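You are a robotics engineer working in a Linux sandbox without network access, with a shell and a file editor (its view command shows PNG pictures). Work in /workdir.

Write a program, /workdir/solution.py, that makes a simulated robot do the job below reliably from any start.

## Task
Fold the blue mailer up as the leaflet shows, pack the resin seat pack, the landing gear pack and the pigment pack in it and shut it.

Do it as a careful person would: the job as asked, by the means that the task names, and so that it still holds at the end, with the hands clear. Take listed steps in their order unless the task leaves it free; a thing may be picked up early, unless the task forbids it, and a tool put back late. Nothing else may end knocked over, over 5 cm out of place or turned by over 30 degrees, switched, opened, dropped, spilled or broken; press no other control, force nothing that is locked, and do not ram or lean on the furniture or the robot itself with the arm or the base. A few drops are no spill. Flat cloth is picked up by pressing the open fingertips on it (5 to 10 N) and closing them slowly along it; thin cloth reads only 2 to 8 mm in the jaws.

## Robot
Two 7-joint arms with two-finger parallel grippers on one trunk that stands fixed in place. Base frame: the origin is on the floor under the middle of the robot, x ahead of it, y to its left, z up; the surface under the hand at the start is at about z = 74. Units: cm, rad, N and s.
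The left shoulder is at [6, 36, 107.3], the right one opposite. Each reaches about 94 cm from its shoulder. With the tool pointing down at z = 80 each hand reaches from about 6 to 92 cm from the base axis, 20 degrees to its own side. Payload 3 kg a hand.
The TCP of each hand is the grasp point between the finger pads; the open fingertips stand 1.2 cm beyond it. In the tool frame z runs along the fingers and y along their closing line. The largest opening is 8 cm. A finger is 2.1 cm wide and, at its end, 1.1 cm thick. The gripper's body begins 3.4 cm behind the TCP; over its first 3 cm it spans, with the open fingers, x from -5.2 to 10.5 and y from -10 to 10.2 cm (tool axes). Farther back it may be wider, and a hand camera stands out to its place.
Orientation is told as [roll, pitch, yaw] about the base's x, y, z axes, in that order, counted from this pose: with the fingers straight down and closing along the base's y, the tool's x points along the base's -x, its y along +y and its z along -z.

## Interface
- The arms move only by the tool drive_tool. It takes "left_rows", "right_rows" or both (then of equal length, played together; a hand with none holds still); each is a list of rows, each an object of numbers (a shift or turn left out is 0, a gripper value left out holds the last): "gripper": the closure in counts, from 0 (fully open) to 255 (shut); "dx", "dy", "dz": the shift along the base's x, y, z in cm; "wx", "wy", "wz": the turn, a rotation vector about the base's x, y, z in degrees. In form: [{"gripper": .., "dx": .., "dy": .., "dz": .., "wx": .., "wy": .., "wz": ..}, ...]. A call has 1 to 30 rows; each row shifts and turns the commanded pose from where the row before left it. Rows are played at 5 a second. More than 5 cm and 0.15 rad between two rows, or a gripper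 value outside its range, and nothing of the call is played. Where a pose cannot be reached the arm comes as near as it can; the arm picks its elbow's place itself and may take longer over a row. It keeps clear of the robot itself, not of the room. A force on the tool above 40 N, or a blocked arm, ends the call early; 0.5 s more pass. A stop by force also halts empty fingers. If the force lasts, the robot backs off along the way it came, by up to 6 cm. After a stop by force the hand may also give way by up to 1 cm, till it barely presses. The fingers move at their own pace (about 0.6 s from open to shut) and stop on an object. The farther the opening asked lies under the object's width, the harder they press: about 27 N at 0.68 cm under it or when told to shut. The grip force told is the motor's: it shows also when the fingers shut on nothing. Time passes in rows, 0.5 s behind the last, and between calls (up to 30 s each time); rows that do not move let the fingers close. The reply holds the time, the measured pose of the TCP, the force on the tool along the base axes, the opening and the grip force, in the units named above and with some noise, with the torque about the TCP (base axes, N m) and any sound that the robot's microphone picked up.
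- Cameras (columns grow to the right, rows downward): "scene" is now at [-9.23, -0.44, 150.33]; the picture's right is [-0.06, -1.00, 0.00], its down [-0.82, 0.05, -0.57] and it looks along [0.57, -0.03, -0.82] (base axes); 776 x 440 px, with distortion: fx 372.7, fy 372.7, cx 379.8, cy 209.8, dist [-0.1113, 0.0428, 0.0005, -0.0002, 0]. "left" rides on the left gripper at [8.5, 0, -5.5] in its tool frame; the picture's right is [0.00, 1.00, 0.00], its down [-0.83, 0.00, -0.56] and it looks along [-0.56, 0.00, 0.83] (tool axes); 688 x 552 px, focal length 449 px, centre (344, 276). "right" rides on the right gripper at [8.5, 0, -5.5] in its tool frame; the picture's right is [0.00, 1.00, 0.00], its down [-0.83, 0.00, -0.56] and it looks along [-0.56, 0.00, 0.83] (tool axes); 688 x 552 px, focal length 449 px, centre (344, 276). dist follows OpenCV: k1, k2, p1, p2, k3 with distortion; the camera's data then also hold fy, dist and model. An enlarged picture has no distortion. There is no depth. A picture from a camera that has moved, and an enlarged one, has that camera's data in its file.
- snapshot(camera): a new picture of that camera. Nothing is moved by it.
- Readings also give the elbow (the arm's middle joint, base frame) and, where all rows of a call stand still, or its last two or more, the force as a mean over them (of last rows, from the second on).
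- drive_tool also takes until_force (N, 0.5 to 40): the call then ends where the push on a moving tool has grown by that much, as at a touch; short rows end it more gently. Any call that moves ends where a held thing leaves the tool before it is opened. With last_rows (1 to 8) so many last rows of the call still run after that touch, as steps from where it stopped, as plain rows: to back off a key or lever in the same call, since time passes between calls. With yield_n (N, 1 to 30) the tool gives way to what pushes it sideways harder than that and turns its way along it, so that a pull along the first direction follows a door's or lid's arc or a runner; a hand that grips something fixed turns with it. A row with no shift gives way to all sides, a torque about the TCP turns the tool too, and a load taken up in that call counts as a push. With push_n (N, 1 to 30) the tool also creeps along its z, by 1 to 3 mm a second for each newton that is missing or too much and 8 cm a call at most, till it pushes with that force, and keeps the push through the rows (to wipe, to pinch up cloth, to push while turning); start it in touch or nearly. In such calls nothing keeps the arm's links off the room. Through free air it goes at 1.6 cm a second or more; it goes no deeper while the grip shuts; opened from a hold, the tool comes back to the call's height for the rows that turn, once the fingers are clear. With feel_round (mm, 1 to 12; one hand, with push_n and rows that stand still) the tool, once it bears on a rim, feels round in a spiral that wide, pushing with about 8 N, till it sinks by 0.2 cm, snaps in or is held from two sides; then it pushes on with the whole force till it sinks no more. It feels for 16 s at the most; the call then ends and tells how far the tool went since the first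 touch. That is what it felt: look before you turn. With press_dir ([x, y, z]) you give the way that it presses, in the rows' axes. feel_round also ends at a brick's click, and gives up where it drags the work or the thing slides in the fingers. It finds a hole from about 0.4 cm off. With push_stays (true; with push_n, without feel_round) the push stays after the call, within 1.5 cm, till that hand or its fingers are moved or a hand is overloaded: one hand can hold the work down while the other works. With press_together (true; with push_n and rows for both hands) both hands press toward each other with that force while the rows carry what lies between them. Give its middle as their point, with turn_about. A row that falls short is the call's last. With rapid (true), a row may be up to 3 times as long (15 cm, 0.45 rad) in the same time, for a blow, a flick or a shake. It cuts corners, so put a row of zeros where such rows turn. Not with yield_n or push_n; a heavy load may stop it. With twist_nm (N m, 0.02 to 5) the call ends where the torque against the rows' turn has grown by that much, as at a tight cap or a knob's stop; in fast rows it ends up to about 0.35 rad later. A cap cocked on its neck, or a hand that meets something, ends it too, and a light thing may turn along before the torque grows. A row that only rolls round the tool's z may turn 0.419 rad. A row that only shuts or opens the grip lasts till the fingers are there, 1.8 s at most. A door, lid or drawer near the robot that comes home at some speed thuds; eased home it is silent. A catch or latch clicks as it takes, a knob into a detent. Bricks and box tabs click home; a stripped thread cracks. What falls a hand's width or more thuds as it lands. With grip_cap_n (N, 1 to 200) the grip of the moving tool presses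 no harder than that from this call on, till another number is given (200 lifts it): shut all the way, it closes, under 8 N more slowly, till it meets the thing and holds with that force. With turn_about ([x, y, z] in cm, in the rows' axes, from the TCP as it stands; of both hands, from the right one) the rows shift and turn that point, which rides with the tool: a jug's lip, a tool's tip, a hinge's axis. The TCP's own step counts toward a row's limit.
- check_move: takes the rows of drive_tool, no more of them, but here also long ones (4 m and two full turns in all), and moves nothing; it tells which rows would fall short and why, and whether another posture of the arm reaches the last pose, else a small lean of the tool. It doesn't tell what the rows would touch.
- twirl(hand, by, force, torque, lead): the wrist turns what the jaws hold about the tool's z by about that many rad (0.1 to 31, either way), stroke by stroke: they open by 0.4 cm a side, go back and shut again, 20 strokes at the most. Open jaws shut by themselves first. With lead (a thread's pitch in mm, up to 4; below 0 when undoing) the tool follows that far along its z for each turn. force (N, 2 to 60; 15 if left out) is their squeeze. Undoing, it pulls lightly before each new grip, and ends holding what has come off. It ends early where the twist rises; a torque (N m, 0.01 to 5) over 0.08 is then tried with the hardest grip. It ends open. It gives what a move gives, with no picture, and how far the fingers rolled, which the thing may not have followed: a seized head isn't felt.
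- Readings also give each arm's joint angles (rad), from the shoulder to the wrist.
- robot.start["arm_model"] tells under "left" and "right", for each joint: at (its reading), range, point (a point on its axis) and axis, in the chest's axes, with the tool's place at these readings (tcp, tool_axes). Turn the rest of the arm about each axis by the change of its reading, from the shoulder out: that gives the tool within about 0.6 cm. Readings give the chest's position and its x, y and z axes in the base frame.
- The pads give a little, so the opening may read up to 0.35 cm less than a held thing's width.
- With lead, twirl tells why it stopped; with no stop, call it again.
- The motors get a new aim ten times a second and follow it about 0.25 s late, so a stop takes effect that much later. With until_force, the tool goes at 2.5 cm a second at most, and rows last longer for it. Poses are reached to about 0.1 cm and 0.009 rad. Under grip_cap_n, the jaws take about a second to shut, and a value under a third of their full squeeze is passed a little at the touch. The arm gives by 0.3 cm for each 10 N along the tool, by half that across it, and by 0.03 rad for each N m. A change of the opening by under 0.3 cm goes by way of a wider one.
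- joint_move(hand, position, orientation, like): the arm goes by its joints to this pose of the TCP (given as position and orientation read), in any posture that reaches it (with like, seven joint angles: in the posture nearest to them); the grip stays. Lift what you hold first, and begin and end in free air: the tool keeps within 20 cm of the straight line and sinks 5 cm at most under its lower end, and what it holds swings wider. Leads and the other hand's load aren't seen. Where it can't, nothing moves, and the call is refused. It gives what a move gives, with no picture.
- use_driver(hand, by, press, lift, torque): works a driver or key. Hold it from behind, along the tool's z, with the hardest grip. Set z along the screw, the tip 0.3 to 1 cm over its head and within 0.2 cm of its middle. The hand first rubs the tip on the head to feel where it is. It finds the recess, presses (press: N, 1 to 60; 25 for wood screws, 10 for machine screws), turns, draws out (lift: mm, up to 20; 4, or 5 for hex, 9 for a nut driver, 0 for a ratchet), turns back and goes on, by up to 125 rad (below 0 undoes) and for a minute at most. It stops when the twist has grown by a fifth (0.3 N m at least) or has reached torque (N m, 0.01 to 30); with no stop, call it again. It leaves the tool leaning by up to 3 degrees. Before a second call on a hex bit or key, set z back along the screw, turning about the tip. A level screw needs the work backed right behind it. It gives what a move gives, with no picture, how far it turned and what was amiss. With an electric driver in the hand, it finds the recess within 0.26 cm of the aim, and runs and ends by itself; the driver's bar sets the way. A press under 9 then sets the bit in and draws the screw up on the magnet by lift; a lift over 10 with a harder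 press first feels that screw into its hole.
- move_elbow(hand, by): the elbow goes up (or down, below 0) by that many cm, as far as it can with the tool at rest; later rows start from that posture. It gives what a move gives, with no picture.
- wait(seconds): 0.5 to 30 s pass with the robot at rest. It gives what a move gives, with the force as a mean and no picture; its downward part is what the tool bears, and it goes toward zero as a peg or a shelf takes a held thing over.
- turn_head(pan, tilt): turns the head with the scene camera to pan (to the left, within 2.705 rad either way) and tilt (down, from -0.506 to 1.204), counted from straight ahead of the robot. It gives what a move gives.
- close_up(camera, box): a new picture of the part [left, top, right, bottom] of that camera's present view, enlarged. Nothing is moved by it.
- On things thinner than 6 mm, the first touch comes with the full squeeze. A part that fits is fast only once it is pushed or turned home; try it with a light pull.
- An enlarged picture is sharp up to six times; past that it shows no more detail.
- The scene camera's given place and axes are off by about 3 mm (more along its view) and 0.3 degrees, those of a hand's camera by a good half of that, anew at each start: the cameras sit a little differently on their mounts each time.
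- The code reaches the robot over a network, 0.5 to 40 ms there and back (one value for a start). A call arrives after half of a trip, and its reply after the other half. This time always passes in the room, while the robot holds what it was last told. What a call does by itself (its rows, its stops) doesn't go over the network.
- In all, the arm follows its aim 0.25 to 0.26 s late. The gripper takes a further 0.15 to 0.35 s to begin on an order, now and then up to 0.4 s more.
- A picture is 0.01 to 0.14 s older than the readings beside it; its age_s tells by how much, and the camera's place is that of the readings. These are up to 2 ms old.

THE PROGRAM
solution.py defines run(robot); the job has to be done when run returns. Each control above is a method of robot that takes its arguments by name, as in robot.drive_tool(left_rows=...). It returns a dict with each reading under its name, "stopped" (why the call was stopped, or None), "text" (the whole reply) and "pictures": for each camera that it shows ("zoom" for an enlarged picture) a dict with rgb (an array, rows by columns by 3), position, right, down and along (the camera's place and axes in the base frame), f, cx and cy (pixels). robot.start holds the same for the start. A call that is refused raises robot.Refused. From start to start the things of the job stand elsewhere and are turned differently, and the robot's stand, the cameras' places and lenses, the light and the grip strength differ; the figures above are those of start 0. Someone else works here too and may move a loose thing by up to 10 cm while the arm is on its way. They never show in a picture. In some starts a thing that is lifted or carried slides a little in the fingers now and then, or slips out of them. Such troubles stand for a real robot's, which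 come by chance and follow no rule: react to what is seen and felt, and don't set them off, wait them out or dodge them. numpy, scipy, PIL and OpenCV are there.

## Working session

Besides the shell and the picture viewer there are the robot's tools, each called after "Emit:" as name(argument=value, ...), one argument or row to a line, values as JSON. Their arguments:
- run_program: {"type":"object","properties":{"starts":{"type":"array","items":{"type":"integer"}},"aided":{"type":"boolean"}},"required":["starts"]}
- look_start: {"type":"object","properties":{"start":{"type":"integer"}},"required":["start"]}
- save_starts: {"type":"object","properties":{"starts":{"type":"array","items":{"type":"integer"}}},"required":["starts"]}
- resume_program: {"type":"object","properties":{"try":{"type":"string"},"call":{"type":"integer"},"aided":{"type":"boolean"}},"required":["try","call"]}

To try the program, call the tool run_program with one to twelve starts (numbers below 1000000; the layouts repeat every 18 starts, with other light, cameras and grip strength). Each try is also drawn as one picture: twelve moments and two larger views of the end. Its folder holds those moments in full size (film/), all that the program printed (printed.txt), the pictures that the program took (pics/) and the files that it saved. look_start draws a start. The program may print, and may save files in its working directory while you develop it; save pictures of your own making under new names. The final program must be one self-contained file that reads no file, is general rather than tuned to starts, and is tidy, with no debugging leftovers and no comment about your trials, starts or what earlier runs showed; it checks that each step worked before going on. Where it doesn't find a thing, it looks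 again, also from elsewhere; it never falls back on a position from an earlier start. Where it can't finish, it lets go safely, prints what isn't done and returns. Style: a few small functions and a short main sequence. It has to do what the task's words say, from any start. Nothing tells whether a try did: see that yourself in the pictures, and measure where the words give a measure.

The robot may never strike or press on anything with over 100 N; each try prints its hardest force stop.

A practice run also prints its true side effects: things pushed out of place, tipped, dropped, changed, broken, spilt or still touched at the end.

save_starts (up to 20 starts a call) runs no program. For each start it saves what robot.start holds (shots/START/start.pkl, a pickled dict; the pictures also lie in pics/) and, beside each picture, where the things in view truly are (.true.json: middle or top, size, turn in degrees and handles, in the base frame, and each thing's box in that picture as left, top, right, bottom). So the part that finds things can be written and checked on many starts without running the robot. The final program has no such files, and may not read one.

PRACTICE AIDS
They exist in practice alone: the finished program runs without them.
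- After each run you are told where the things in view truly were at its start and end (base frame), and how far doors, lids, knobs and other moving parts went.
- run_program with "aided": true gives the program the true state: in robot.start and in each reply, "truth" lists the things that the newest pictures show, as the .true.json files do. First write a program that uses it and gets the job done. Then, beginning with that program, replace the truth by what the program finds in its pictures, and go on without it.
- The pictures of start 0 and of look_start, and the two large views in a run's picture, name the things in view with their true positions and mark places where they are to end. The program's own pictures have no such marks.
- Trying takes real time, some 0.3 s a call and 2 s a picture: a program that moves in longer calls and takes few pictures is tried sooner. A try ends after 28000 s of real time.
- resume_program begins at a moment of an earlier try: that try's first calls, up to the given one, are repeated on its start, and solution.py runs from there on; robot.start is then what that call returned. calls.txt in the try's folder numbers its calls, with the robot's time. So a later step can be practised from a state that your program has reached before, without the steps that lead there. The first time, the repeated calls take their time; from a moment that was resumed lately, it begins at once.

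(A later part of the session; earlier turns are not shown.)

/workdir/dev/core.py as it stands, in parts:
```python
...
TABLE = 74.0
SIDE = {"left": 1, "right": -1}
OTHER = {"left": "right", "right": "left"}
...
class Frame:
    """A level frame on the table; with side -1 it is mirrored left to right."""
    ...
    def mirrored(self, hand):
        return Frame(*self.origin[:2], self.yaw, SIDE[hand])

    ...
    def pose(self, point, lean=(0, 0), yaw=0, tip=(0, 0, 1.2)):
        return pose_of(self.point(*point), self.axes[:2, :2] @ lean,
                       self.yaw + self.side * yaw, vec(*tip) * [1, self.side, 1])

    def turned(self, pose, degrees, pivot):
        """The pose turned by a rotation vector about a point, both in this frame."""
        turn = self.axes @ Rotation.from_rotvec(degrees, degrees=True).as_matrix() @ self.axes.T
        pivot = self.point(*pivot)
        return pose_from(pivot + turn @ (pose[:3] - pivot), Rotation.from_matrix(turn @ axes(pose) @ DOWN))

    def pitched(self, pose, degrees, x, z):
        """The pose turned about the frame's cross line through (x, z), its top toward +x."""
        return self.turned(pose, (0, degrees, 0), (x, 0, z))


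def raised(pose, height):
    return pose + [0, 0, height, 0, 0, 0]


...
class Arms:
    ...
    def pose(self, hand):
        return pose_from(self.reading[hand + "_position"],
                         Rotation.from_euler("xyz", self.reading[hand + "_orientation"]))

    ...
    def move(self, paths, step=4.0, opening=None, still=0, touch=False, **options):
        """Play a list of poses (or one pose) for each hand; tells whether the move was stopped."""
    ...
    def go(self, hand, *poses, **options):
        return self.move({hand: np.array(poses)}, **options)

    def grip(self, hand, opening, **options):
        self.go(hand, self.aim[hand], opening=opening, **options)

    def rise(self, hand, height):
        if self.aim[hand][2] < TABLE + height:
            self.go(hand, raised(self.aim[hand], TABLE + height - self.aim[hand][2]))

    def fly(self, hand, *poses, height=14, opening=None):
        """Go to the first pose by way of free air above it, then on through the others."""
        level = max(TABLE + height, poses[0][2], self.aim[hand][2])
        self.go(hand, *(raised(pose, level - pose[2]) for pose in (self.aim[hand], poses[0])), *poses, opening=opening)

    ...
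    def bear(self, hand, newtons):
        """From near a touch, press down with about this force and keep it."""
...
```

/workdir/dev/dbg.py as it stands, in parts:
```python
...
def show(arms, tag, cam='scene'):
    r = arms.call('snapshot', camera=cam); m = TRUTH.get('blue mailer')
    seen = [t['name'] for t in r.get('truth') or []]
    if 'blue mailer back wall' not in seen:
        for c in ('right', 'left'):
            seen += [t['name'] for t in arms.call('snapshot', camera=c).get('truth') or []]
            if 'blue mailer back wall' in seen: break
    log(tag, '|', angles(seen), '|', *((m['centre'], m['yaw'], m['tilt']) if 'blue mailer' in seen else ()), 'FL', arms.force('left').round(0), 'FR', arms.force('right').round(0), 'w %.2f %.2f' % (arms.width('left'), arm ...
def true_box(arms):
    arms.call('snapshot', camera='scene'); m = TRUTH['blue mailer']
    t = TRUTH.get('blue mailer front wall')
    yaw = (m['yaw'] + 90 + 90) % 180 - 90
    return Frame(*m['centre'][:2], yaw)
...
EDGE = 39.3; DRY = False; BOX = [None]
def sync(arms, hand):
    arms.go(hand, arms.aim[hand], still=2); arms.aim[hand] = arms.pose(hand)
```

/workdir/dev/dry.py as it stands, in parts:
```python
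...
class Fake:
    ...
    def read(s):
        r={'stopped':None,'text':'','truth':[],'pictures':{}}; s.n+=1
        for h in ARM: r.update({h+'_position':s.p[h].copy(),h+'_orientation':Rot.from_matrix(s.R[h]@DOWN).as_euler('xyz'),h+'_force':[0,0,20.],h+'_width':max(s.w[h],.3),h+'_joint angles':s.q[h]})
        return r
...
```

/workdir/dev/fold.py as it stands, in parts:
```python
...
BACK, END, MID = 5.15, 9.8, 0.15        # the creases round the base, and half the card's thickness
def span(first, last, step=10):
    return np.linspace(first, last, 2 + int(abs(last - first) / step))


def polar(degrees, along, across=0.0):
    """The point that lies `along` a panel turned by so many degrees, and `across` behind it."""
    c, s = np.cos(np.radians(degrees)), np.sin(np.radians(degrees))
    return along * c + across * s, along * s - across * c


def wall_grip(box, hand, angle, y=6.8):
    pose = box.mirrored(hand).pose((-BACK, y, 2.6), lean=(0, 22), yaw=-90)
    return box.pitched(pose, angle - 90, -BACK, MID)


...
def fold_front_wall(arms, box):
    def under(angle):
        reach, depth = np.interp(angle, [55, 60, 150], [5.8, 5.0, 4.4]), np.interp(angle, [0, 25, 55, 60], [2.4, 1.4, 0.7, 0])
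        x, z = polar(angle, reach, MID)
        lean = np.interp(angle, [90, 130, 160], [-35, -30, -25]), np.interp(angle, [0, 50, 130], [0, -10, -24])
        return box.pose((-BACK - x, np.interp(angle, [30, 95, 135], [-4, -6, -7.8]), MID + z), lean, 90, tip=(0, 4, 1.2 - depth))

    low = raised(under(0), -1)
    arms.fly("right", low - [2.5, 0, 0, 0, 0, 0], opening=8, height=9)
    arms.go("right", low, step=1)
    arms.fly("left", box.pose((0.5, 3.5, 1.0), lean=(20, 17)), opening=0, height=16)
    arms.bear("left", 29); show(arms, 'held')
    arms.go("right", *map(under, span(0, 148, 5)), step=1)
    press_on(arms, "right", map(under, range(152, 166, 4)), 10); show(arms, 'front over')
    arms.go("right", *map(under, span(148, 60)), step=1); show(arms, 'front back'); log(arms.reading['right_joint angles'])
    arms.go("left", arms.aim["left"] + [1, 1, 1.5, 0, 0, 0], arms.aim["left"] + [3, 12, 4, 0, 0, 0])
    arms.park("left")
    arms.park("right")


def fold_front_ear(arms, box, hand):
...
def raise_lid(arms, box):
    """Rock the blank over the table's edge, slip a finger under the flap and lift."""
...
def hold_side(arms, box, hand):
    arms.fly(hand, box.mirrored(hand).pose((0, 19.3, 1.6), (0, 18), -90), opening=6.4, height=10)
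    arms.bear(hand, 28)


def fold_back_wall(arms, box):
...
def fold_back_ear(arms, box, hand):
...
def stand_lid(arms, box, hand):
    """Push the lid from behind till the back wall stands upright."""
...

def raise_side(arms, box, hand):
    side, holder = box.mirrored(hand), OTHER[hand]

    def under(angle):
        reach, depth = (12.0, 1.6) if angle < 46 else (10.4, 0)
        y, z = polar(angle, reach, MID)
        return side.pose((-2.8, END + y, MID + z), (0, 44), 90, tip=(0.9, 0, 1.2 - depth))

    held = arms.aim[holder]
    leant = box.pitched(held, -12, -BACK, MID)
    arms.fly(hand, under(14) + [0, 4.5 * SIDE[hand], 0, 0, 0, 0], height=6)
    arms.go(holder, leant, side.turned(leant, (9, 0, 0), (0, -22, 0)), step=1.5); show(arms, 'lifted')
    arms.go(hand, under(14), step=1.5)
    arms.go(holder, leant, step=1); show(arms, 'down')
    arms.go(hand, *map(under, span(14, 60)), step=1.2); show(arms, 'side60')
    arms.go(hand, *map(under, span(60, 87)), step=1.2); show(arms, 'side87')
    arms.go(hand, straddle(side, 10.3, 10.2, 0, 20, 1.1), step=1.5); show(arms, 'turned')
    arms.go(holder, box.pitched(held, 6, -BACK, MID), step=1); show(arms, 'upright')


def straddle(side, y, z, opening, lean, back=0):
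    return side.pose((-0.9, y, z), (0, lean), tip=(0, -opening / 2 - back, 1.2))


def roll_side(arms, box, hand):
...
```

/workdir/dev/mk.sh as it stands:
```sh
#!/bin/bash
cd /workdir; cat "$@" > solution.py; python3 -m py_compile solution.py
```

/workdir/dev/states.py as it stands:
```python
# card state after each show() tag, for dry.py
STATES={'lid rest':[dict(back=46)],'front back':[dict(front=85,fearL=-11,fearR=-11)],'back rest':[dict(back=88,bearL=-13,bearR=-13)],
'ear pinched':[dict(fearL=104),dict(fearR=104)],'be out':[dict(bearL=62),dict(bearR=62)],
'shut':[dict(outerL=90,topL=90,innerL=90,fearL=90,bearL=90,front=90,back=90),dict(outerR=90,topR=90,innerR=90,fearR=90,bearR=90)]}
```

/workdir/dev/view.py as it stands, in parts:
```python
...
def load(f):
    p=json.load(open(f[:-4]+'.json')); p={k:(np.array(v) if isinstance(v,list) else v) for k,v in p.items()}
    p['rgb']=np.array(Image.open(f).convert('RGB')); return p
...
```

View /workdir/pics/leaf.png

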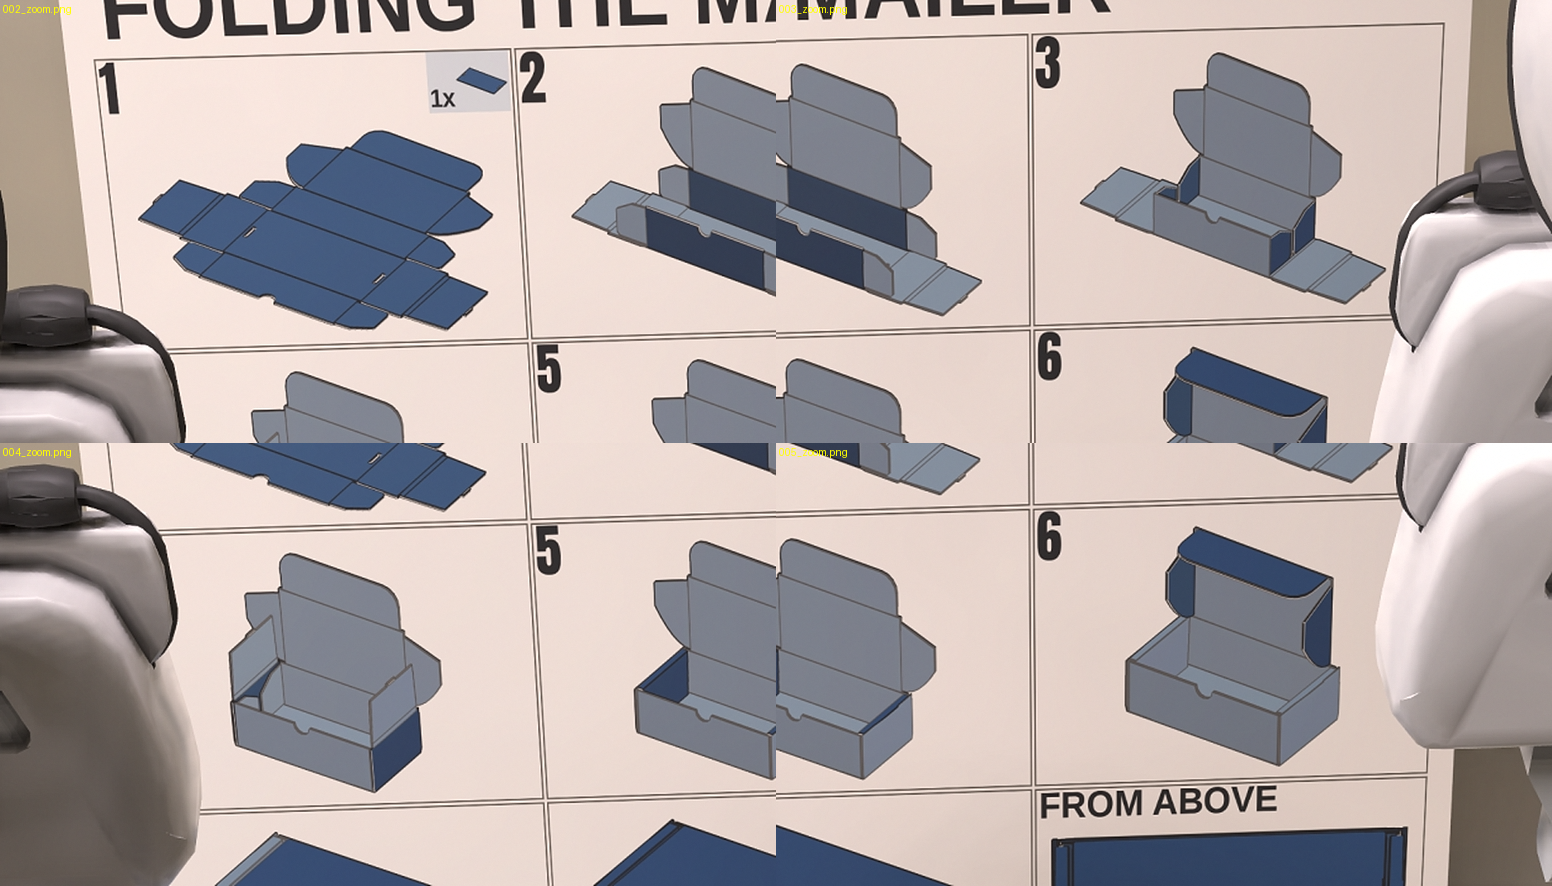

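```bash
cd /workdir; ls dev shots/13 shots/13/pics; python3 - <<'E'
import json,glob
f=glob.glob('shots/13/pics/*scene*.true.json')[0]
d=json.load(open(f))
d=d if isinstance(d,list) else d.get('things',d)
for t in d:
    if 'now' not in t: print({k:v for k,v in t.items() if k!='box'})
E
cat dev/view.py; cat dev/chk.py | head -70
```

```text
dev:
c1.py
c2.py
c3.py
c4.py
c5.py
c6.py
chk.py
core.py
dbg.py
dry.py
e1.py
e2.py
e3.py
e4.py
e5.py
e6.py
e7.py
fold.py
geo.py
kin.py
lib.py
m1.py
m2.py
m3.py
m4.py
m5.py
m6.py
m7.py
m8.py
m9.py
mk.sh
q.py
s.py
states.py
t.py
top.py
view.py

shots/13:
pics
start.pkl

shots/13/pics:
000_left.json
000_left.png
000_left.true.json
000_right.json
000_right.png
000_right.true.json
000_scene.json
000_scene.png
000_scene.true.json
{'name': 'blue mailer', 'centre': [53.3, 16.5, 74.1], 'size': [19.6, 10.3, 0.3], 'yaw': -83.0, 'tilt': 0, 'foot_top_z': [74.0, 74.3]}
{'name': 'resin seat pack', 'centre': [51.8, -32.4, 75.2], 'size': [6.6, 4.0, 1.6], 'yaw': 169.0, 'tilt': 0, 'foot_top_z': [74.4, 76.0]}
{'name': 'blue mailer inside', 'top': [53.7, 16.5, 74.3], 'size': [15.2, 7.6], 'yaw': -83.0}
{'name': 'landing gear pack', 'centre': [52.7, -25.3, 75.2], 'size': [7.2, 3.6, 1.6], 'yaw': 172.0, 'tilt': 0, 'foot_top_z': [74.4, 76.0]}
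{'name': 'pigment pack', 'centre': [53.7, -18.2, 75.2], 'size': [6.0, 4.2, 1.6], 'yaw': 175.0, 'tilt': 0, 'foot_top_z': [74.4, 76.0]}
{'name': 'spares tray', 'centre': [52.7, -25.3, 74.4], 'size': [13.0, 23.0, 0.8], 'yaw': 172.0, 'tilt': 0, 'foot_top_z': [74.0, 74.8]}
import numpy as np, cv2, json
from PIL import Image
def load(f):
    p=json.load(open(f[:-4]+'.json')); p={k:(np.array(v) if isinstance(v,list) else v) for k,v in p.items()}
    p['rgb']=np.array(Image.open(f).convert('RGB')); return p
def project(p,P):
    d=np.asarray(P,float)-p['position']; z=d@p['along']; x=d@p['right']/z; y=d@p['down']/z
    if p.get('dist') is not None:
        k1,k2,p1,p2,k3=p['dist']; r=x*x+y*y; g=1+k1*r+k2*r*r+k3*r**3
        x,y=x*g+2*p1*x*y+p2*(r+2*x*x), y*g+p1*(r+2*y*y)+2*p2*x*y
    return np.stack([p['cx']+p['f']*x,p['cy']+p.get('fy',p['f'])*y],-1)
def rect(p,o,ex,ey,xr,yr,ppc,grid=True):
    xs=np.arange(xr[0],xr[1],1/ppc); ys=np.arange(yr[0],yr[1],1/ppc)
    P=np.asarray(o)+xs[None,:,None]*np.asarray(ex)+ys[:,None,None]*np.asarray(ey)
    uv=(project(p,P)-0.5).astype(np.float32)
    im=cv2.remap(p['rgb'],uv[...,0],uv[...,1],cv2.INTER_CUBIC)
    if grid:
        im=cv2.convertScaleAbs(im,alpha=1.4); ov=im.copy()
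        for x in range(int(np.ceil(xr[0])),int(xr[1])+1):
            u=int(round((x-xr[0])*ppc)); cv2.line(ov,(u,0),(u,im.shape[0]),(255,255,0),1); cv2.putText(im,str(x),(u+2,12),0,0.4,(255,0,0),1);cv2.putText(ov,str(x),(u+2,12),0,0.4,(255,0,0),1)
        for y in range(int(np.ceil(yr[0])),int(yr[1])+1):
            u=int(round((y-yr[0])*ppc)); cv2.line(ov,(0,u),(im.shape[1],u),(255,255,0),1); cv2.putText(im,str(y),(2,u-2),0,0.4,(255,0,0),1);cv2.putText(ov,str(y),(2,u-2),0,0.4,(255,0,0),1)
        im=cv2.addWeighted(im,.7,ov,.3,0)
    return im
from geo import *
import core
from core import Frame, axes, vec
B=Frame(0,0,0)
def H(pose,w): return (pose[:3]-[0,0,74],axes(pose),w)
def rep(tag,ang,hands,skips=((),()),n=2):
    cl=cloud(ang); hs=[H(*h) for h in hands]
    print(tag,' | '.join(worst(clear(*h,cl,sk),n) for h,sk in zip(hs,skips)),'| hh',worst(hh(*hs),2) if len(hs)>1 else '')
def pic(items,views=((200,30),(270,0)),size=300,scale=7):
    from PIL import Image
    Image.fromarray(np.vstack([np.hstack([draw(a,[H(*h) for h in hs],az,el,size,scale) for a,hs in items]) for az,el in views])).save('/workdir/pics/s.png')
from kin import Arm
ARM={h:Arm(h) for h in ('left','right')}
def solve(h,pose,q=None):
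    a=ARM[h]; q=a.at if q is None else q
    p0,R0,_,_=a.fk(q)
    from scipy.spatial.transform import Rotation as Rot
    return a.ik(pose[:3],axes(pose),q,60,0.02)
def balls(h,q):
    a=ARM[h]; p,R,P,Z=a.fk(q)
    W=P[5]+Z[5]*np.linalg.lstsq(np.c_[Z[5],-Z[4]],P[4]-P[5],rcond=None)[0][0]
    f=Z[4]*np.sign(Z[4]@(W-P[3])); s=Z[5]*SG*(1 if h=="left" else -1)
    out=[]
    def cap(a,b,r1,r2):
        n=int(np.linalg.norm(b-a)/2)+2; out.extend(np.c_[np.linspace(a,b,n),np.linspace(r1,r2,n)])
    cap(W-s*.5,W+s*8,5.8,6.3); cap(W+s*8.5-f*2,W+s*6-f*15,5.4,3.8); cap(W+s*6-f*15,W-f*24,3.2,6); cap(W-f*24,W-f*38,6,6.5)
    cap(p-R[:,2]*16,p-R[:,2]*25,4.8,4.8); cap(p-R[:,2]*21,W,4.8,4.8)
    return np.array(out)
def armgap(hl,hr,ql=None,qr=None):
    (pl,wl),(pr,wr)=hl,hr
    ql,el=solve('left',pl,ql); qr,er=solve('right',pr,qr)
    bl,br=balls('left',ql),balls('right',qr)
    d={'arm-arm':(np.linalg.norm(bl[:,None,:3]-br[None,:,:3],axis=2)-bl[:,3,None]-br[None,:,3]).min()}
    for n,b,(po,w) in (('Larm-Rhand',bl,hr),('Rarm-Lhand',br,hl)):
        P=np.vstack([pa.pts for k,pa in parts(w).items() if k!='link6'])@axes(po).T+po[:3]
        d[n]=(np.linalg.norm(b[:,None,:3]-P[None],axis=2)-b[:,3,None]).min()
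    k=min(d,key=d.get); return d[k],k,ql,qr,max(el,er)
_p,_R,_P,_Z=ARM['left'].fk(ARM['left'].at); SG=-np.sign(_Z[5][1])
def world(pose,edge,y,yaw=0):
    f=Frame(edge,y,yaw); return vec(*f.point(*(pose[:3]-[0,0,74])),*(f.axes[:2,:2]@pose[3:5]),pose[5]+yaw)
def gaps(hl,hr,places=((36,18),(46,16),(56,16),(56,26))):
    out=[]
    for pl in places:
        g=armgap((world(hl[0],*pl),hl[1]),(world(hr[0],*pl),hr[1])); out.append('%5.1f%s%s'%(g[0],g[1][0],'!' if g[4]>.3 else ' '))
    return ' '.join(out)
def armpic(cases,place=(46,16),views=((180,35),(270,0)),size=330,scale=4.2):
    from PIL import Image
    rows=[]
    for az,el in views:
        row=[]
        for ang,hl,hr in cases:
            g=armgap((world(hl[0],*place),hl[1]),(world(hr[0],*place),hr[1])); c=A(-5,0,20)
            im=draw(ang,[H(*hl),H(*hr)],az,el,size,scale,c)
            f=-A(np.cos(np.radians(az))*np.cos(np.radians(el)),np.sin(np.radians(az))*np.cos(np.radians(el)),np.sin(np.radians(el))); r=unit(np.cross(f,[0,0,1])); d=np.cross(f,r)
            for h,q,col in (('left',g[2],(220,60,0)),('right',g[3],(0,140,0))):
                for b in balls(h,q):
                    v=b[:3]-A(*place,74)-c; cv2.circle(im,(int(v@r*scale+size/2),int(v@d*scale+size/2)),int(b[3]*scale),col,1)
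            cv2.putText(im,'%.1f %s'%g[:2],(4,12),0,.4,(0,0,0)); row.append(im)
        rows.append(np.hstack(row))
    Image.fromarray(np.vstack(rows)).save('/workdir/pics/s.png')
def track(h,poses,q=None):
    """follow poses continuously; worst margin"""
    a=ARM[h]; q=a.at if q is None else q; cur=core.pose_of(a.tcp,tip=(0,0,0)); out=[]
    for p in poses:
        for s in np.linspace(0,1,9)[1:]:
            x=cur+(p-cur)*s; q,e=a.ik(x[:3],axes(x),q,12,0.02)
        cur=p; m=a.margin(q); out.append('%s%.2f(j%d,q6 %.1f)'%('!%.0f '%e if e>.3 else '',m.min(),m.argmin()+1,q[5]))
    return ' '.join(out)
```

View /workdir/pics/all.png

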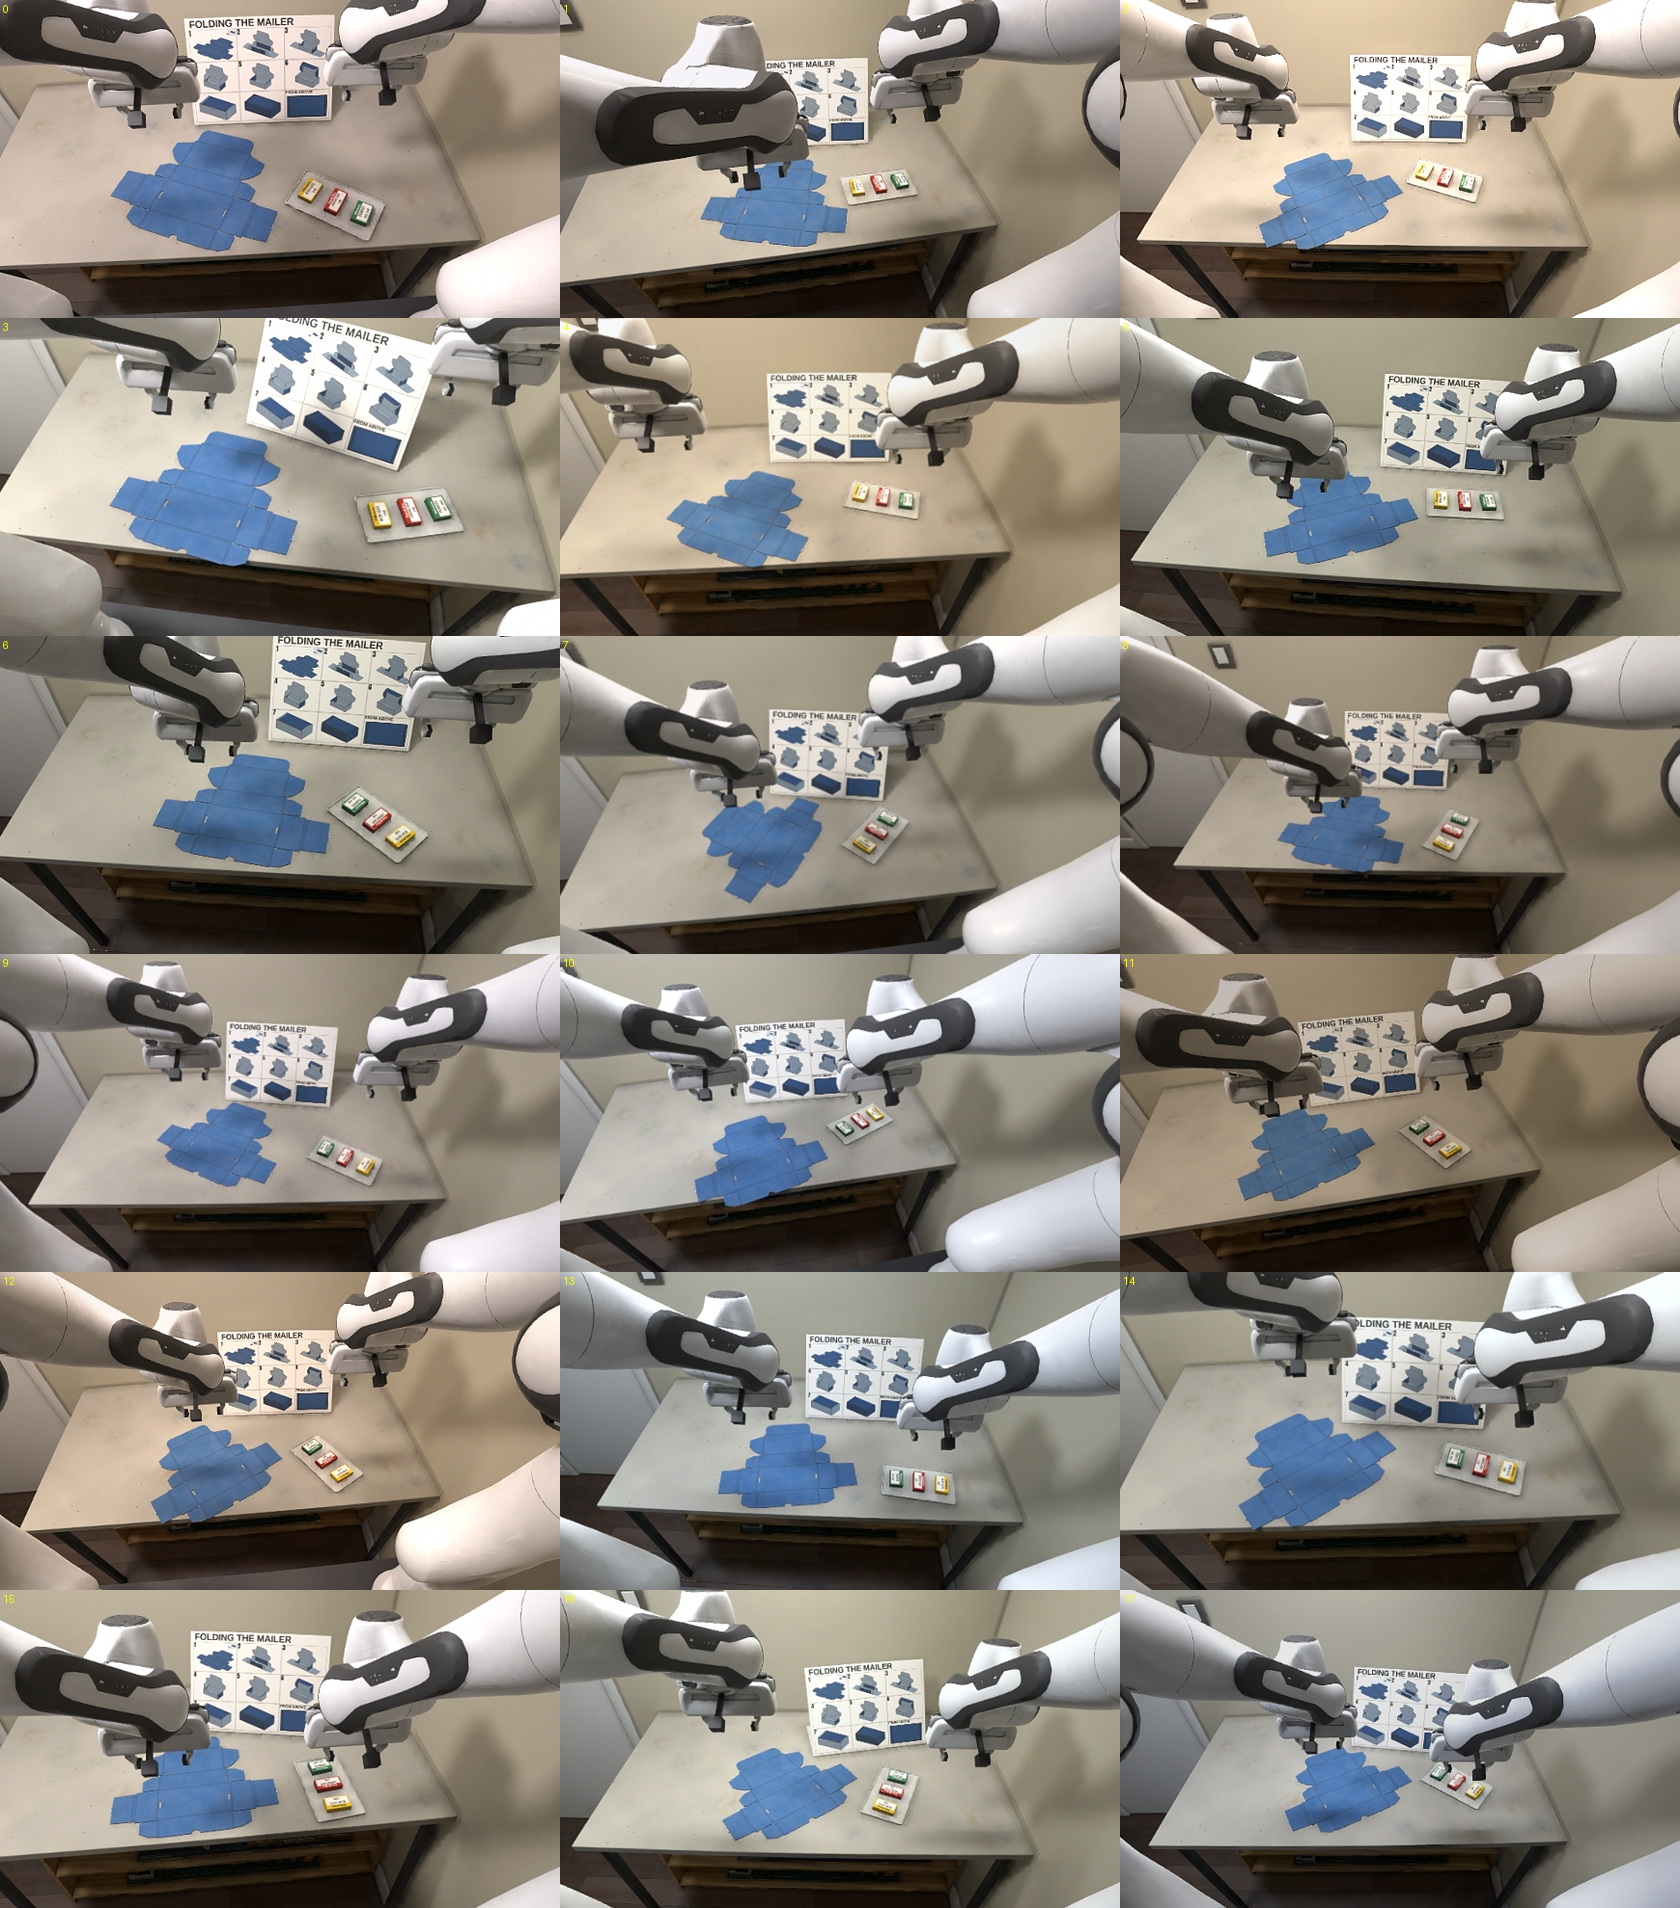

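```bash
cd /workdir; cat > dev/m9.py <<'E'
def pull(arms, box, goal):
    def at(f, h, x, z): return f.mirrored(h).pose((x, 19, z), tip=(.9, 0, 1.2))
    arms.move({h: [at(box, h, 5.6, 12), at(box, h, 5.6, 1)] for h in SIDE}, opening=0)
    z = {}
    for h in SIDE:
        arms.go(h, at(box, h, 5.6, 0.4), step=.3); arms.bear(h, 3); z[h] = arms.aim[h][2] - 1.2 - TABLE
    arms.move({h: at(goal, h, 4.7, z[h]) for h in SIDE}, step=.6)
    arms.move({h: [at(goal, h, 5.5, 1), at(goal, h, 5.5, 14)] for h in SIDE}); show(arms, 'pulled')
def take_wall(arms, box, hand):
    arms.fly(hand, wall_grip(box, hand, 84, 6), opening=5); arms.grip(hand, 0); arms.bear(hand, 15)
def main(arms):
    edge = EDGE
    box = true_box(arms)
    pull(arms, box, Frame(edge + 6.0, box.origin[1], 0))
    raise_lid(arms, true_box(arms))
    fold_front_wall(arms, true_box(arms))
    box = true_box(arms)
    arms.fly('right', wall_grip(box, 'right', 84, 6), opening=5); arms.grip('right', 0)
    new = BOX[0] = Frame(max(46, edge + 8.5), 27, 20)
    arms.go('right', raised(wall_grip(box, 'right', 80, 6), .7), raised(wall_grip(new, 'right', 80, 6), .7), wall_grip(new, 'right', 84, 6), step=1.5)
    arms.grip('right', 5); arms.rise('right', 14); show(arms, 'carried')
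    box = true_box(arms)
    hold_side(arms, box, 'right')
    fold_back_wall(arms, box)
    box = true_box(arms)
    fold_back_ear(arms, box, 'left')
    stand_lid(arms, box, 'left')
    box = true_box(arms)
    take_wall(arms, box, 'left'); arms.rise('right', 10); show(arms, 'left holds')
    fold_back_ear(arms, box, 'right')
    fold_front_ear(arms, box, 'right'); arms.bear('right', 15)
    arms.grip('left', 5); arms.rise('left', 9)
    box = true_box(arms)
    fold_front_ear(arms, box, 'left')
    arms.grip('left', 5); arms.rise('left', 14); show(arms, 'ears')
    arms.go("left", box.pose((0, 26, 20)))
    stand_lid(arms, box, 'left'); show(arms, 'ready')
    if not DRY: return
    raise_side(arms, box, 'left')
    roll_side(arms, box, 'left')
    take_wall(arms, box, 'left'); arms.grip('right', 5); arms.rise('right', 14)
    raise_side(arms, box, 'right')
    roll_side(arms, box, 'right')
E
sed -i "s/'be out':\[dict(bearL=62),dict(bearR=62)\]/'be out':[dict(bearL=102,back=67),dict(bearR=102,back=67)],'lid stands':[dict(back=89),dict(back=89)]/; s/dict(fearL=104),dict(fearR=104)/dict(fearR=104),dict(fearL=104)/" dev/states.py
dev/mk.sh dev/core.py dev/dbg.py dev/fold.py dev/m9.py; for e in 29 39.3 50; do echo "== $e"; python3 dev/dry.py $e; done
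```

```text
== 29
main:447/fold_front_wall:282 rtable -2.5 body;
main:447/fold_front_wall:283 rtable -2.5 body;
main:447/fold_front_wall:284 lcard 0.4 body/bearL row 19/20; hh -0.2 body/body;
main:447/fold_front_wall:285 hh -0.3 body/body;
main:447/fold_front_wall:286 rtable -1.5 body; hh -0.5 body/body; arm 1.6 larm;
main:447/fold_front_wall:288 arm 1.6 larm; hh 0.2 body/fm;
main:447/fold_front_wall:289 hh 1.3 body/fm;
main:449 rcard 0.0 body/front row 23/24;
main:455/fold_back_wall:356 lcard 0.3 body/flap row 14/15;
== 39.3
main:447/fold_front_wall:282 rtable -2.5 body;
main:447/fold_front_wall:283 rtable -2.5 body;
main:447/fold_front_wall:284 lcard 0.4 body/bearL row 19/20; hh -0.2 body/body;
main:447/fold_front_wall:285 hh -0.3 body/body;
main:447/fold_front_wall:286 rtable -1.5 body; hh -0.5 body/body; arm 1.7 larm;
main:447/fold_front_wall:288 arm 1.8 larm; hh 0.2 body/fm;
main:447/fold_front_wall:289 hh 1.3 body/fm;
main:449 rcard 0.0 body/front row 23/24;
main:455/fold_back_wall:356 lcard 0.3 body/flap row 15/16;
== 50
main:447/fold_front_wall:282 rtable -2.5 body;
main:447/fold_front_wall:283 rtable -2.5 body;
main:447/fold_front_wall:284 lcard 0.4 body/bearL row 19/20; hh -0.2 body/body;
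main:447/fold_front_wall:285 hh -0.3 body/body;
main:447/fold_front_wall:286 rtable -1.5 body; hh -0.5 body/body; arm 1.9 larm;
main:447/fold_front_wall:288 hh 0.2 body/fm; arm 1.9 larm;
main:447/fold_front_wall:289 hh 1.3 body/fm;
main:449 rcard 0.0 body/front row 23/24;
main:455/fold_back_wall:356 lcard 0.3 body/flap row 17/18;Traceback (most recent call last):
  File "/workdir/dev/dry.py", line 61, in <module>
    f=Fake(); G['main'](G['Arms'](f)); print('calls',f.n,'time',round(f.t))
              ~~~~~~~~~^^^^^^^^^^^^^^
  File "solution.py", line 457, in main
    fold_back_ear(arms, box, 'left')
    ~~~~~~~~~~~~~^^^^^^^^^^^^^^^^^^^
  File "solution.py", line 379, in fold_back_ear
    arms.go(hand, aside, path[0], step=1.2); show(arms, 'be start'); log(arms.reading[hand + '_joint angles'], arms.reading[hand + '_elbow'])
                                                                                                               ~~~~~~~~~~~~^^^^^^^^^^^^^^^^^
KeyError: 'left_elbow'
Traceback (most recent call last):
  File "/workdir/dev/dry.py", line 61, in <module>
    f=Fake(); G['main'](G['Arms'](f)); print('calls',f.n,'time',round(f.t))
              ~~~~~~~~~^^^^^^^^^^^^^^
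  File "solution.py", line 457, in main
    fold_back_ear(arms, box, 'left')
    ~~~~~~~~~~~~~^^^^^^^^^^^^^^^^^^^
  File "solution.py", line 379, in fold_back_ear
    arms.go(hand, aside, path[0], step=1.2); show(arms, 'be start'); log(arms.reading[hand + '_joint angles'], arms.reading[hand + '_elbow'])
                                                                                                               ~~~~~~~~~~~~^^^^^^^^^^^^^^^^^
KeyError: 'left_elbow'
Traceback (most recent call last):
  File "/workdir/dev/dry.py", line 61, in <module>
    f=Fake(); G['main'](G['Arms'](f)); print('calls',f.n,'time',round(f.t))
              ~~~~~~~~~^^^^^^^^^^^^^^
  File "solution.py", line 457, in main
    fold_back_ear(arms, box, 'left')
    ~~~~~~~~~~~~~^^^^^^^^^^^^^^^^^^^
  File "solution.py", line 379, in fold_back_ear
    arms.go(hand, aside, path[0], step=1.2); show(arms, 'be start'); log(arms.reading[hand + '_joint angles'], arms.reading[hand + '_elbow'])
                                                                                                               ~~~~~~~~~~~~^^^^^^^^^^^^^^^^^
KeyError: 'left_elbow'
```

```bash
cd /workdir; sed -i "s/; log(arms.reading\[hand + '_joint angles'\], arms.reading\[hand + '_elbow'\])//; s/; log(arms.reading\['right_joint angles'\])//" dev/fold.py
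dev/mk.sh dev/core.py dev/dbg.py dev/fold.py dev/m9.py; for e in 29 39.3 50; do echo "== $e"; python3 dev/dry.py $e | grep -v fold_front_wall; done
```

```text
== 29
main:449 rcard 0.0 body/front row 23/24;
main:455/fold_back_wall:356 lcard 0.3 body/flap row 14/15;
main:460/take_wall:441 lj -3.1 j4; lcard 0.0 body/front row 28/29;
main:460/take_wall:441 lj 0.1 j4;
main:460/take_wall:441 lj 0.1 j4;
main:461/fold_back_ear:381 arm -5.2 aa; hh 0.6 body/body;
main:461/fold_back_ear:382 hh -2.6 body/body; arm -7.3 aa;
main:461/fold_back_ear:384 hh -2.6 body/body; arm -7.3 aa;
main:462/fold_front_ear:300 rcard 0.6 fm/fearR row 15/16;
main:462/fold_front_ear:301 arm 0.8 aa;
main:462/fold_front_ear:302 arm 0.4 aa;
main:462/fold_front_ear:303 arm 0.4 aa;
main:462 arm 0.4 aa;
main:463 lj 0.1 j4; arm 0.4 aa;
main:463 lj 0.1 j4; arm 1.1 aa;
main:465/fold_front_ear:300 lj -11.7 j4; arm 2.2 aa; lcard 0.6 fp/fearL row 6/7;
main:465/fold_front_ear:301 lj -4.0 j4; arm 2.4 aa;
main:465/fold_front_ear:302 lj 0.1 j6; arm 2.2 aa;
main:465/fold_front_ear:303 lj 0.1 j6; arm 2.2 aa;
main:466 lj 0.1 j6; arm 2.2 aa;
main:466 lj -0.4 j4;
main:467 lj -1.0 j4;
main:471/roll_side:429 arm -0.9 aa;
main:471/roll_side:429 arm -1.6 aa;
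main:471/roll_side:429 arm -1.5 aa;
main:471/roll_side:429 arm -1.2 aa;
main:471/roll_side:430 arm -1.0 aa;
main:471/roll_side:431 arm -1.0 aa;
main:471/roll_side:431 arm -0.2 aa;
main:472/take_wall:441 lj -4.2 j4; lcard -0.4 body/flap row 11/20; arm 2.3 aa;
main:472/take_wall:441 lj 0.1 j4; arm 2.3 aa;
main:472/take_wall:441 lj 0.1 j4; arm 2.2 aa;
main:472 arm 2.2 aa;
main:472 rcard 0.1 body/lid row 0/5; arm 3.0 aa;
main:473/raise_side:409 rcard -0.3 body/flap row 1/30;
main:473/raise_side:410 lj -8.3 j6;
main:473/raise_side:412 lj -8.3 j6;
main:473/raise_side:416 lj -3.1 j6;
main:474/roll_side:429 arm 2.8 aa;
main:474/roll_side:429 arm 0.3 aa;
main:474/roll_side:429 arm -1.1 aa;
main:474/roll_side:429 arm -1.0 aa;
main:474/roll_side:429 arm -0.5 aa;
main:474/roll_side:430 arm -0.3 aa;
main:474/roll_side:431 arm -0.3 aa;
main:474/roll_side:431 arm -0.2 aa;
calls 137 time 270
== 39.3
main:449 rcard 0.0 body/front row 23/24;
main:455/fold_back_wall:356 lcard 0.3 body/flap row 15/16;
main:460/take_wall:441 lj 0.0 j4; lcard 0.0 body/front row 28/29;
main:461/fold_back_ear:381 arm -2.5 aa; hh 0.6 body/body;
main:461/fold_back_ear:382 hh -2.6 body/body; arm -5.6 aa;
main:461/fold_back_ear:384 hh -2.6 body/body; arm -5.6 aa;
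main:462/fold_front_ear:300 rcard 0.6 fm/fearR row 15/16;
main:465/fold_front_ear:300 lj 0.0 j4; lcard 0.6 fp/fearL row 6/7;
main:465/fold_front_ear:301 lj 0.1 j4;
main:466 lj 0.0 j4;
main:467 lj 0.0 j4;
main:471/roll_side:429 arm -0.9 aa;
main:471/roll_side:429 arm -2.0 aa;
main:471/roll_side:429 arm -1.9 aa;
main:471/roll_side:429 arm -1.6 aa;
main:471/roll_side:430 arm -1.5 aa;
main:471/roll_side:431 arm -1.5 aa;
main:471/roll_side:431 arm -0.7 aa;
main:472/take_wall:441 lj 0.0 j4; lcard -0.4 body/flap row 11/20; arm 2.1 aa;
main:472/take_wall:441 lj 0.1 j4; arm 2.0 aa;
main:472/take_wall:441 lj 0.1 j4; arm 1.9 aa;
main:472 arm 1.9 aa;
main:472 rcard 0.1 body/lid row 0/5; arm 2.7 aa;
main:473/raise_side:409 rcard -0.3 body/flap row 1/30;
main:473/raise_side:410 lj -6.3 j6;
main:473/raise_side:412 lj -6.2 j6;
main:473/raise_side:416 lj -1.1 j6;
main:474/roll_side:429 arm 2.5 aa;
main:474/roll_side:429 arm -0.1 aa;
main:474/roll_side:429 arm -1.5 aa;
main:474/roll_side:429 arm -1.3 aa;
main:474/roll_side:429 arm -0.9 aa;
main:474/roll_side:430 arm -0.7 aa;
main:474/roll_side:431 arm -0.7 aa;
main:474/roll_side:431 arm -0.6 aa;
calls 137 time 269
== 50
main:449 rcard 0.0 body/front row 23/24;
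main:455/fold_back_wall:356 lcard 0.3 body/flap row 17/18;
main:460/take_wall:441 lcard 0.0 body/front row 28/29;
main:461/fold_back_ear:381 arm -2.6 aa; hh 0.6 body/body;
main:461/fold_back_ear:382 hh -2.6 body/body; arm -5.3 aa;
main:461/fold_back_ear:384 hh -2.6 body/body; arm -5.3 aa;
main:462/fold_front_ear:300 rcard 0.6 fm/fearR row 15/16;
main:465/fold_front_ear:300 lcard 0.6 fp/fearL row 6/7;
main:471/roll_side:429 arm 0.2 aa;
main:471/roll_side:429 arm -1.1 aa;
main:471/roll_side:429 arm -1.1 aa;
main:471/roll_side:429 arm -0.7 aa;
main:471/roll_side:430 arm -0.5 aa;
main:471/roll_side:431 arm -0.5 aa;
main:471/roll_side:431 arm -0.1 aa;
main:472/take_wall:441 lcard -0.4 body/flap row 11/20; arm 2.2 aa;
main:472/take_wall:441 arm 2.5 aa;
main:472/take_wall:441 arm 2.6 aa;
main:472 arm 2.6 aa;
main:472 rcard 0.1 body/lid row 0/5; arm 2.8 aa;
main:473/raise_side:409 rcard -0.3 body/flap row 1/30;
main:474/roll_side:427 arm 1.6 aa;
main:474/roll_side:427 arm 0.4 aa;
main:474/roll_side:429 arm -0.6 aa;
main:474/roll_side:429 arm -2.6 aa;
main:474/roll_side:429 arm -3.3 aa;
main:474/roll_side:429 arm -3.1 aa;
main:474/roll_side:429 arm -2.7 aa;
main:474/roll_side:430 arm -2.5 aa;
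main:474/roll_side:431 arm -2.5 aa;
main:474/roll_side:431 arm -3.1 aa;
calls 137 time 270
```

```bash
cd /workdir; python3 - <<'E'
import re
s=open('dev/fold.py').read()
a=s.index('def raise_side'); b=s.index('def straddle')
s=s[:a]+'''def raise_side(arms, box, hand):
    side, holder = box.mirrored(hand), OTHER[hand]

    def under(angle):
        reach, depth = (12.0, 1.6) if angle < 46 else (10.4, 0)
        y, z = polar(angle, reach, MID)
        return side.pose((-2.8, END + y, MID + z), (0, 44), 90, tip=(0.9, 0, 1.2 - depth))

    held = arms.aim[holder]
    arms.fly(hand, under(14) + [0, 4.5 * SIDE[hand], 0, 0, 0, 0], height=6)
    arms.go(holder, side.turned(held, (9, 0, 0), (0, -22, 0)), step=1.5); show(arms, 'lifted')
    arms.go(hand, under(14), step=1.5)
    arms.go(holder, held, step=1); show(arms, 'down')
    arms.go(hand, *map(under, span(14, 60)), step=1.2); show(arms, 'side60')
    arms.go(hand, *map(under, span(60, 87)), step=1.2); show(arms, 'side87')
    arms.go(hand, straddle(side, 10.3, 10.2, 0, 20, 1.1), step=1.5); show(arms, 'turned')
    arms.go(holder, box.pitched(held, 6, -BACK, MID), step=1); show(arms, 'upright')


'''+s[b:]
open('dev/fold.py','w').write(s)
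E
cat > dev/t.py <<'E'
def take_wall(arms, box, hand):
    arms.fly(hand, wall_grip(box, hand, 84, 6.8), opening=5); arms.grip(hand, 0); arms.bear(hand, 15)
def main(arms):
    arms.rise('right', 10); sync(arms, 'right')
    box = true_box(arms)
    take_wall(arms, box, 'right')
    arms.rise('left', 9); sync(arms, 'left')
    box = true_box(arms)
    fold_front_ear(arms, box, 'left')
    arms.grip('left', 5); arms.rise('left', 14); show(arms, 'ears')
    arms.go("left", box.pose((0, 26, 20)))
    box = true_box(arms)
    stand_lid(arms, box, 'left'); show(arms, 'ready')
    raise_side(arms, box, 'left')
E
dev/mk.sh dev/core.py dev/dbg.py dev/fold.py dev/t.py; ls runs | tail -3
```

```text
063_start13
064_start13
065_start13
```

Emit:
resume_program(
  try="064_start13",
  call=133,
  aided=true,
)

```text
start 13: the program ran to its end; ended at 309 s after 45 calls; force stops 0; side effects: mailer front is still touched; mailer left inner is still touched; picture: runs/066_start13/film.png
truly, at the start (base frame, cm): blue mailer middle [53.3, 16.5, 74.1], turned -83.0 degrees; resin seat pack middle [51.8, -32.4, 75.2], turned 169.0 degrees; blue mailer inside top [53.7, 16.5, 74.3], turned -83.0 degrees; landing gear pack middle [52.7, -25.3, 75.2], turned 172.0 degrees; pigment pack middle [53.7, -18.2, 75.2], turned 175.0 degrees; spares tray middle [52.7, -25.3, 74.4], turned 172.0 degrees; blue mailer left outer wall middle [51.7, 29.1, 74.1], turned to -0.0 degrees (shut 90.0, open 0.0); blue mailer front wall middle [45.4, 15.4, 74.1], turned to 0.0 degrees (shut 90.0, open 0.0); blue mailer left front ear middle [44.0, 27.1, 74.1], turned to -0.0 degrees (shut 90.0, open 0.0); blue mailer left wall top middle [51.3, 32.3, 74.1], turned to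 -0.0 degrees (shut 90.0, open 0.0); blue mailer left back ear middle [59.7, 29.1, 74.1], turned to 0.0 degrees (shut 90.0, open 0.0); blue mailer back wall middle [61.3, 17.5, 74.1], turned to -0.0 degrees (shut 90.0, open 0.0); blue mailer left inner wall middle [50.9, 35.5, 74.1], turned to -0.0 degrees (shut 90.0, open 0.0); blue mailer right inner wall middle [55.8, -2.5, 74.1], turned to -0.0 degrees (shut 90.0, open 0.0); blue mailer right front ear middle [47.0, 3.8, 74.1], turned to -0.0 degrees (shut 90.0, open 0.0); blue mailer right outer wall middle [55.0, 3.8, 74.1], turned to -0.0 degrees (shut 90.0, open 0.0)
truly, at the end (base frame, cm): blue mailer middle [47.3, 27.3, 74.2], turned -90.0 degrees; resin seat pack middle [51.8, -32.4, 75.2], turned 169.0 degrees; blue mailer inside top [47.7, 27.3, 74.3], turned -90.0 degrees; landing gear pack middle [52.7, -25.3, 75.2], turned 172.0 degrees; pigment pack middle [53.7, -18.2, 75.2], turned 175.0 degrees; blue mailer left inner wall middle [47.4, 37.4, 83.4], turned to 5.2 degrees (shut 90.0, open 0.0); blue mailer right front ear middle [41.7, 15.6, 76.9], turned to -11.3 degrees (shut 90.0, open 0.0); blue mailer left wall top middle [47.4, 37.7, 80.3], turned to 5.7 degrees (shut 90.0, open 0.0); blue mailer left lid wing middle [53.5, 38.1, 84.9], turned to -1.1 degrees (shut 90.0, open 0.0); blue mailer front wall middle [42.2, 27.3, 77.0], turned to 90.0 degrees (shut 90.0, open 0.0); blue mailer left outer wall middle [47.4, 37.4, 77.1], turned to 84.2 degrees (shut 90.0, open 0.0); blue mailer right outer wall middle [47.3, 14.5, 74.2], turned to 0.9 degrees (shut 90.0, open 0.0); blue mailer left front ear middle [44.4, 36.4, 76.9], turned to 100.6 degrees (shut 90.0, open 0.0); blue mailer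 left back ear middle [50.6, 36.3, 77.1], turned to 102.4 degrees (shut 90.0, open 0.0); blue mailer back wall middle [52.8, 27.3, 77.1], turned to 84.4 degrees (shut 90.0, open 0.0); blue mailer right inner wall middle [47.3, 8.1, 74.4], turned to 1.2 degrees (shut 90.0, open 0.0)
truly, parts that move: blue mailer left outer wall turns from 90 (shut) to 0 (open) degrees: -0 at the start, -0.5 to 84.2 on the way, 84.2 at the end; blue mailer front wall turns from 90 (shut) to 0 (open) degrees: 0 at the start, 0 to 90 on the way, 90 at the end; blue mailer left front ear turns from 90 (shut) to 0 (open) degrees: -0 at the start, -11.3 to 172 on the way, 100.6 at the end; blue mailer left wall top turns from 90 (shut) to 0 (open) degrees: -0 at the start, -0.5 to 8.3 on the way, 5.7 at the end; blue mailer left back ear turns from 90 (shut) to 0 (open) degrees: 0 at the start, 0 to 102.5 on the way, 102.4 at the end; blue mailer back wall turns from 90 (shut) to 0 (open) degrees: -0 at the start, -0 to 91.2 on the way, 84.4 at the end; blue mailer left inner wall turns from 90 (shut) to 0 (open) degrees: -0 at the start, -0 to 7.4 on the way, 5.2 at the end; blue mailer right inner wall turns from 90 (shut) to 0 (open) degrees: -0 at the start, -0 to 1.3 on the way, 1.2 at the end
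```

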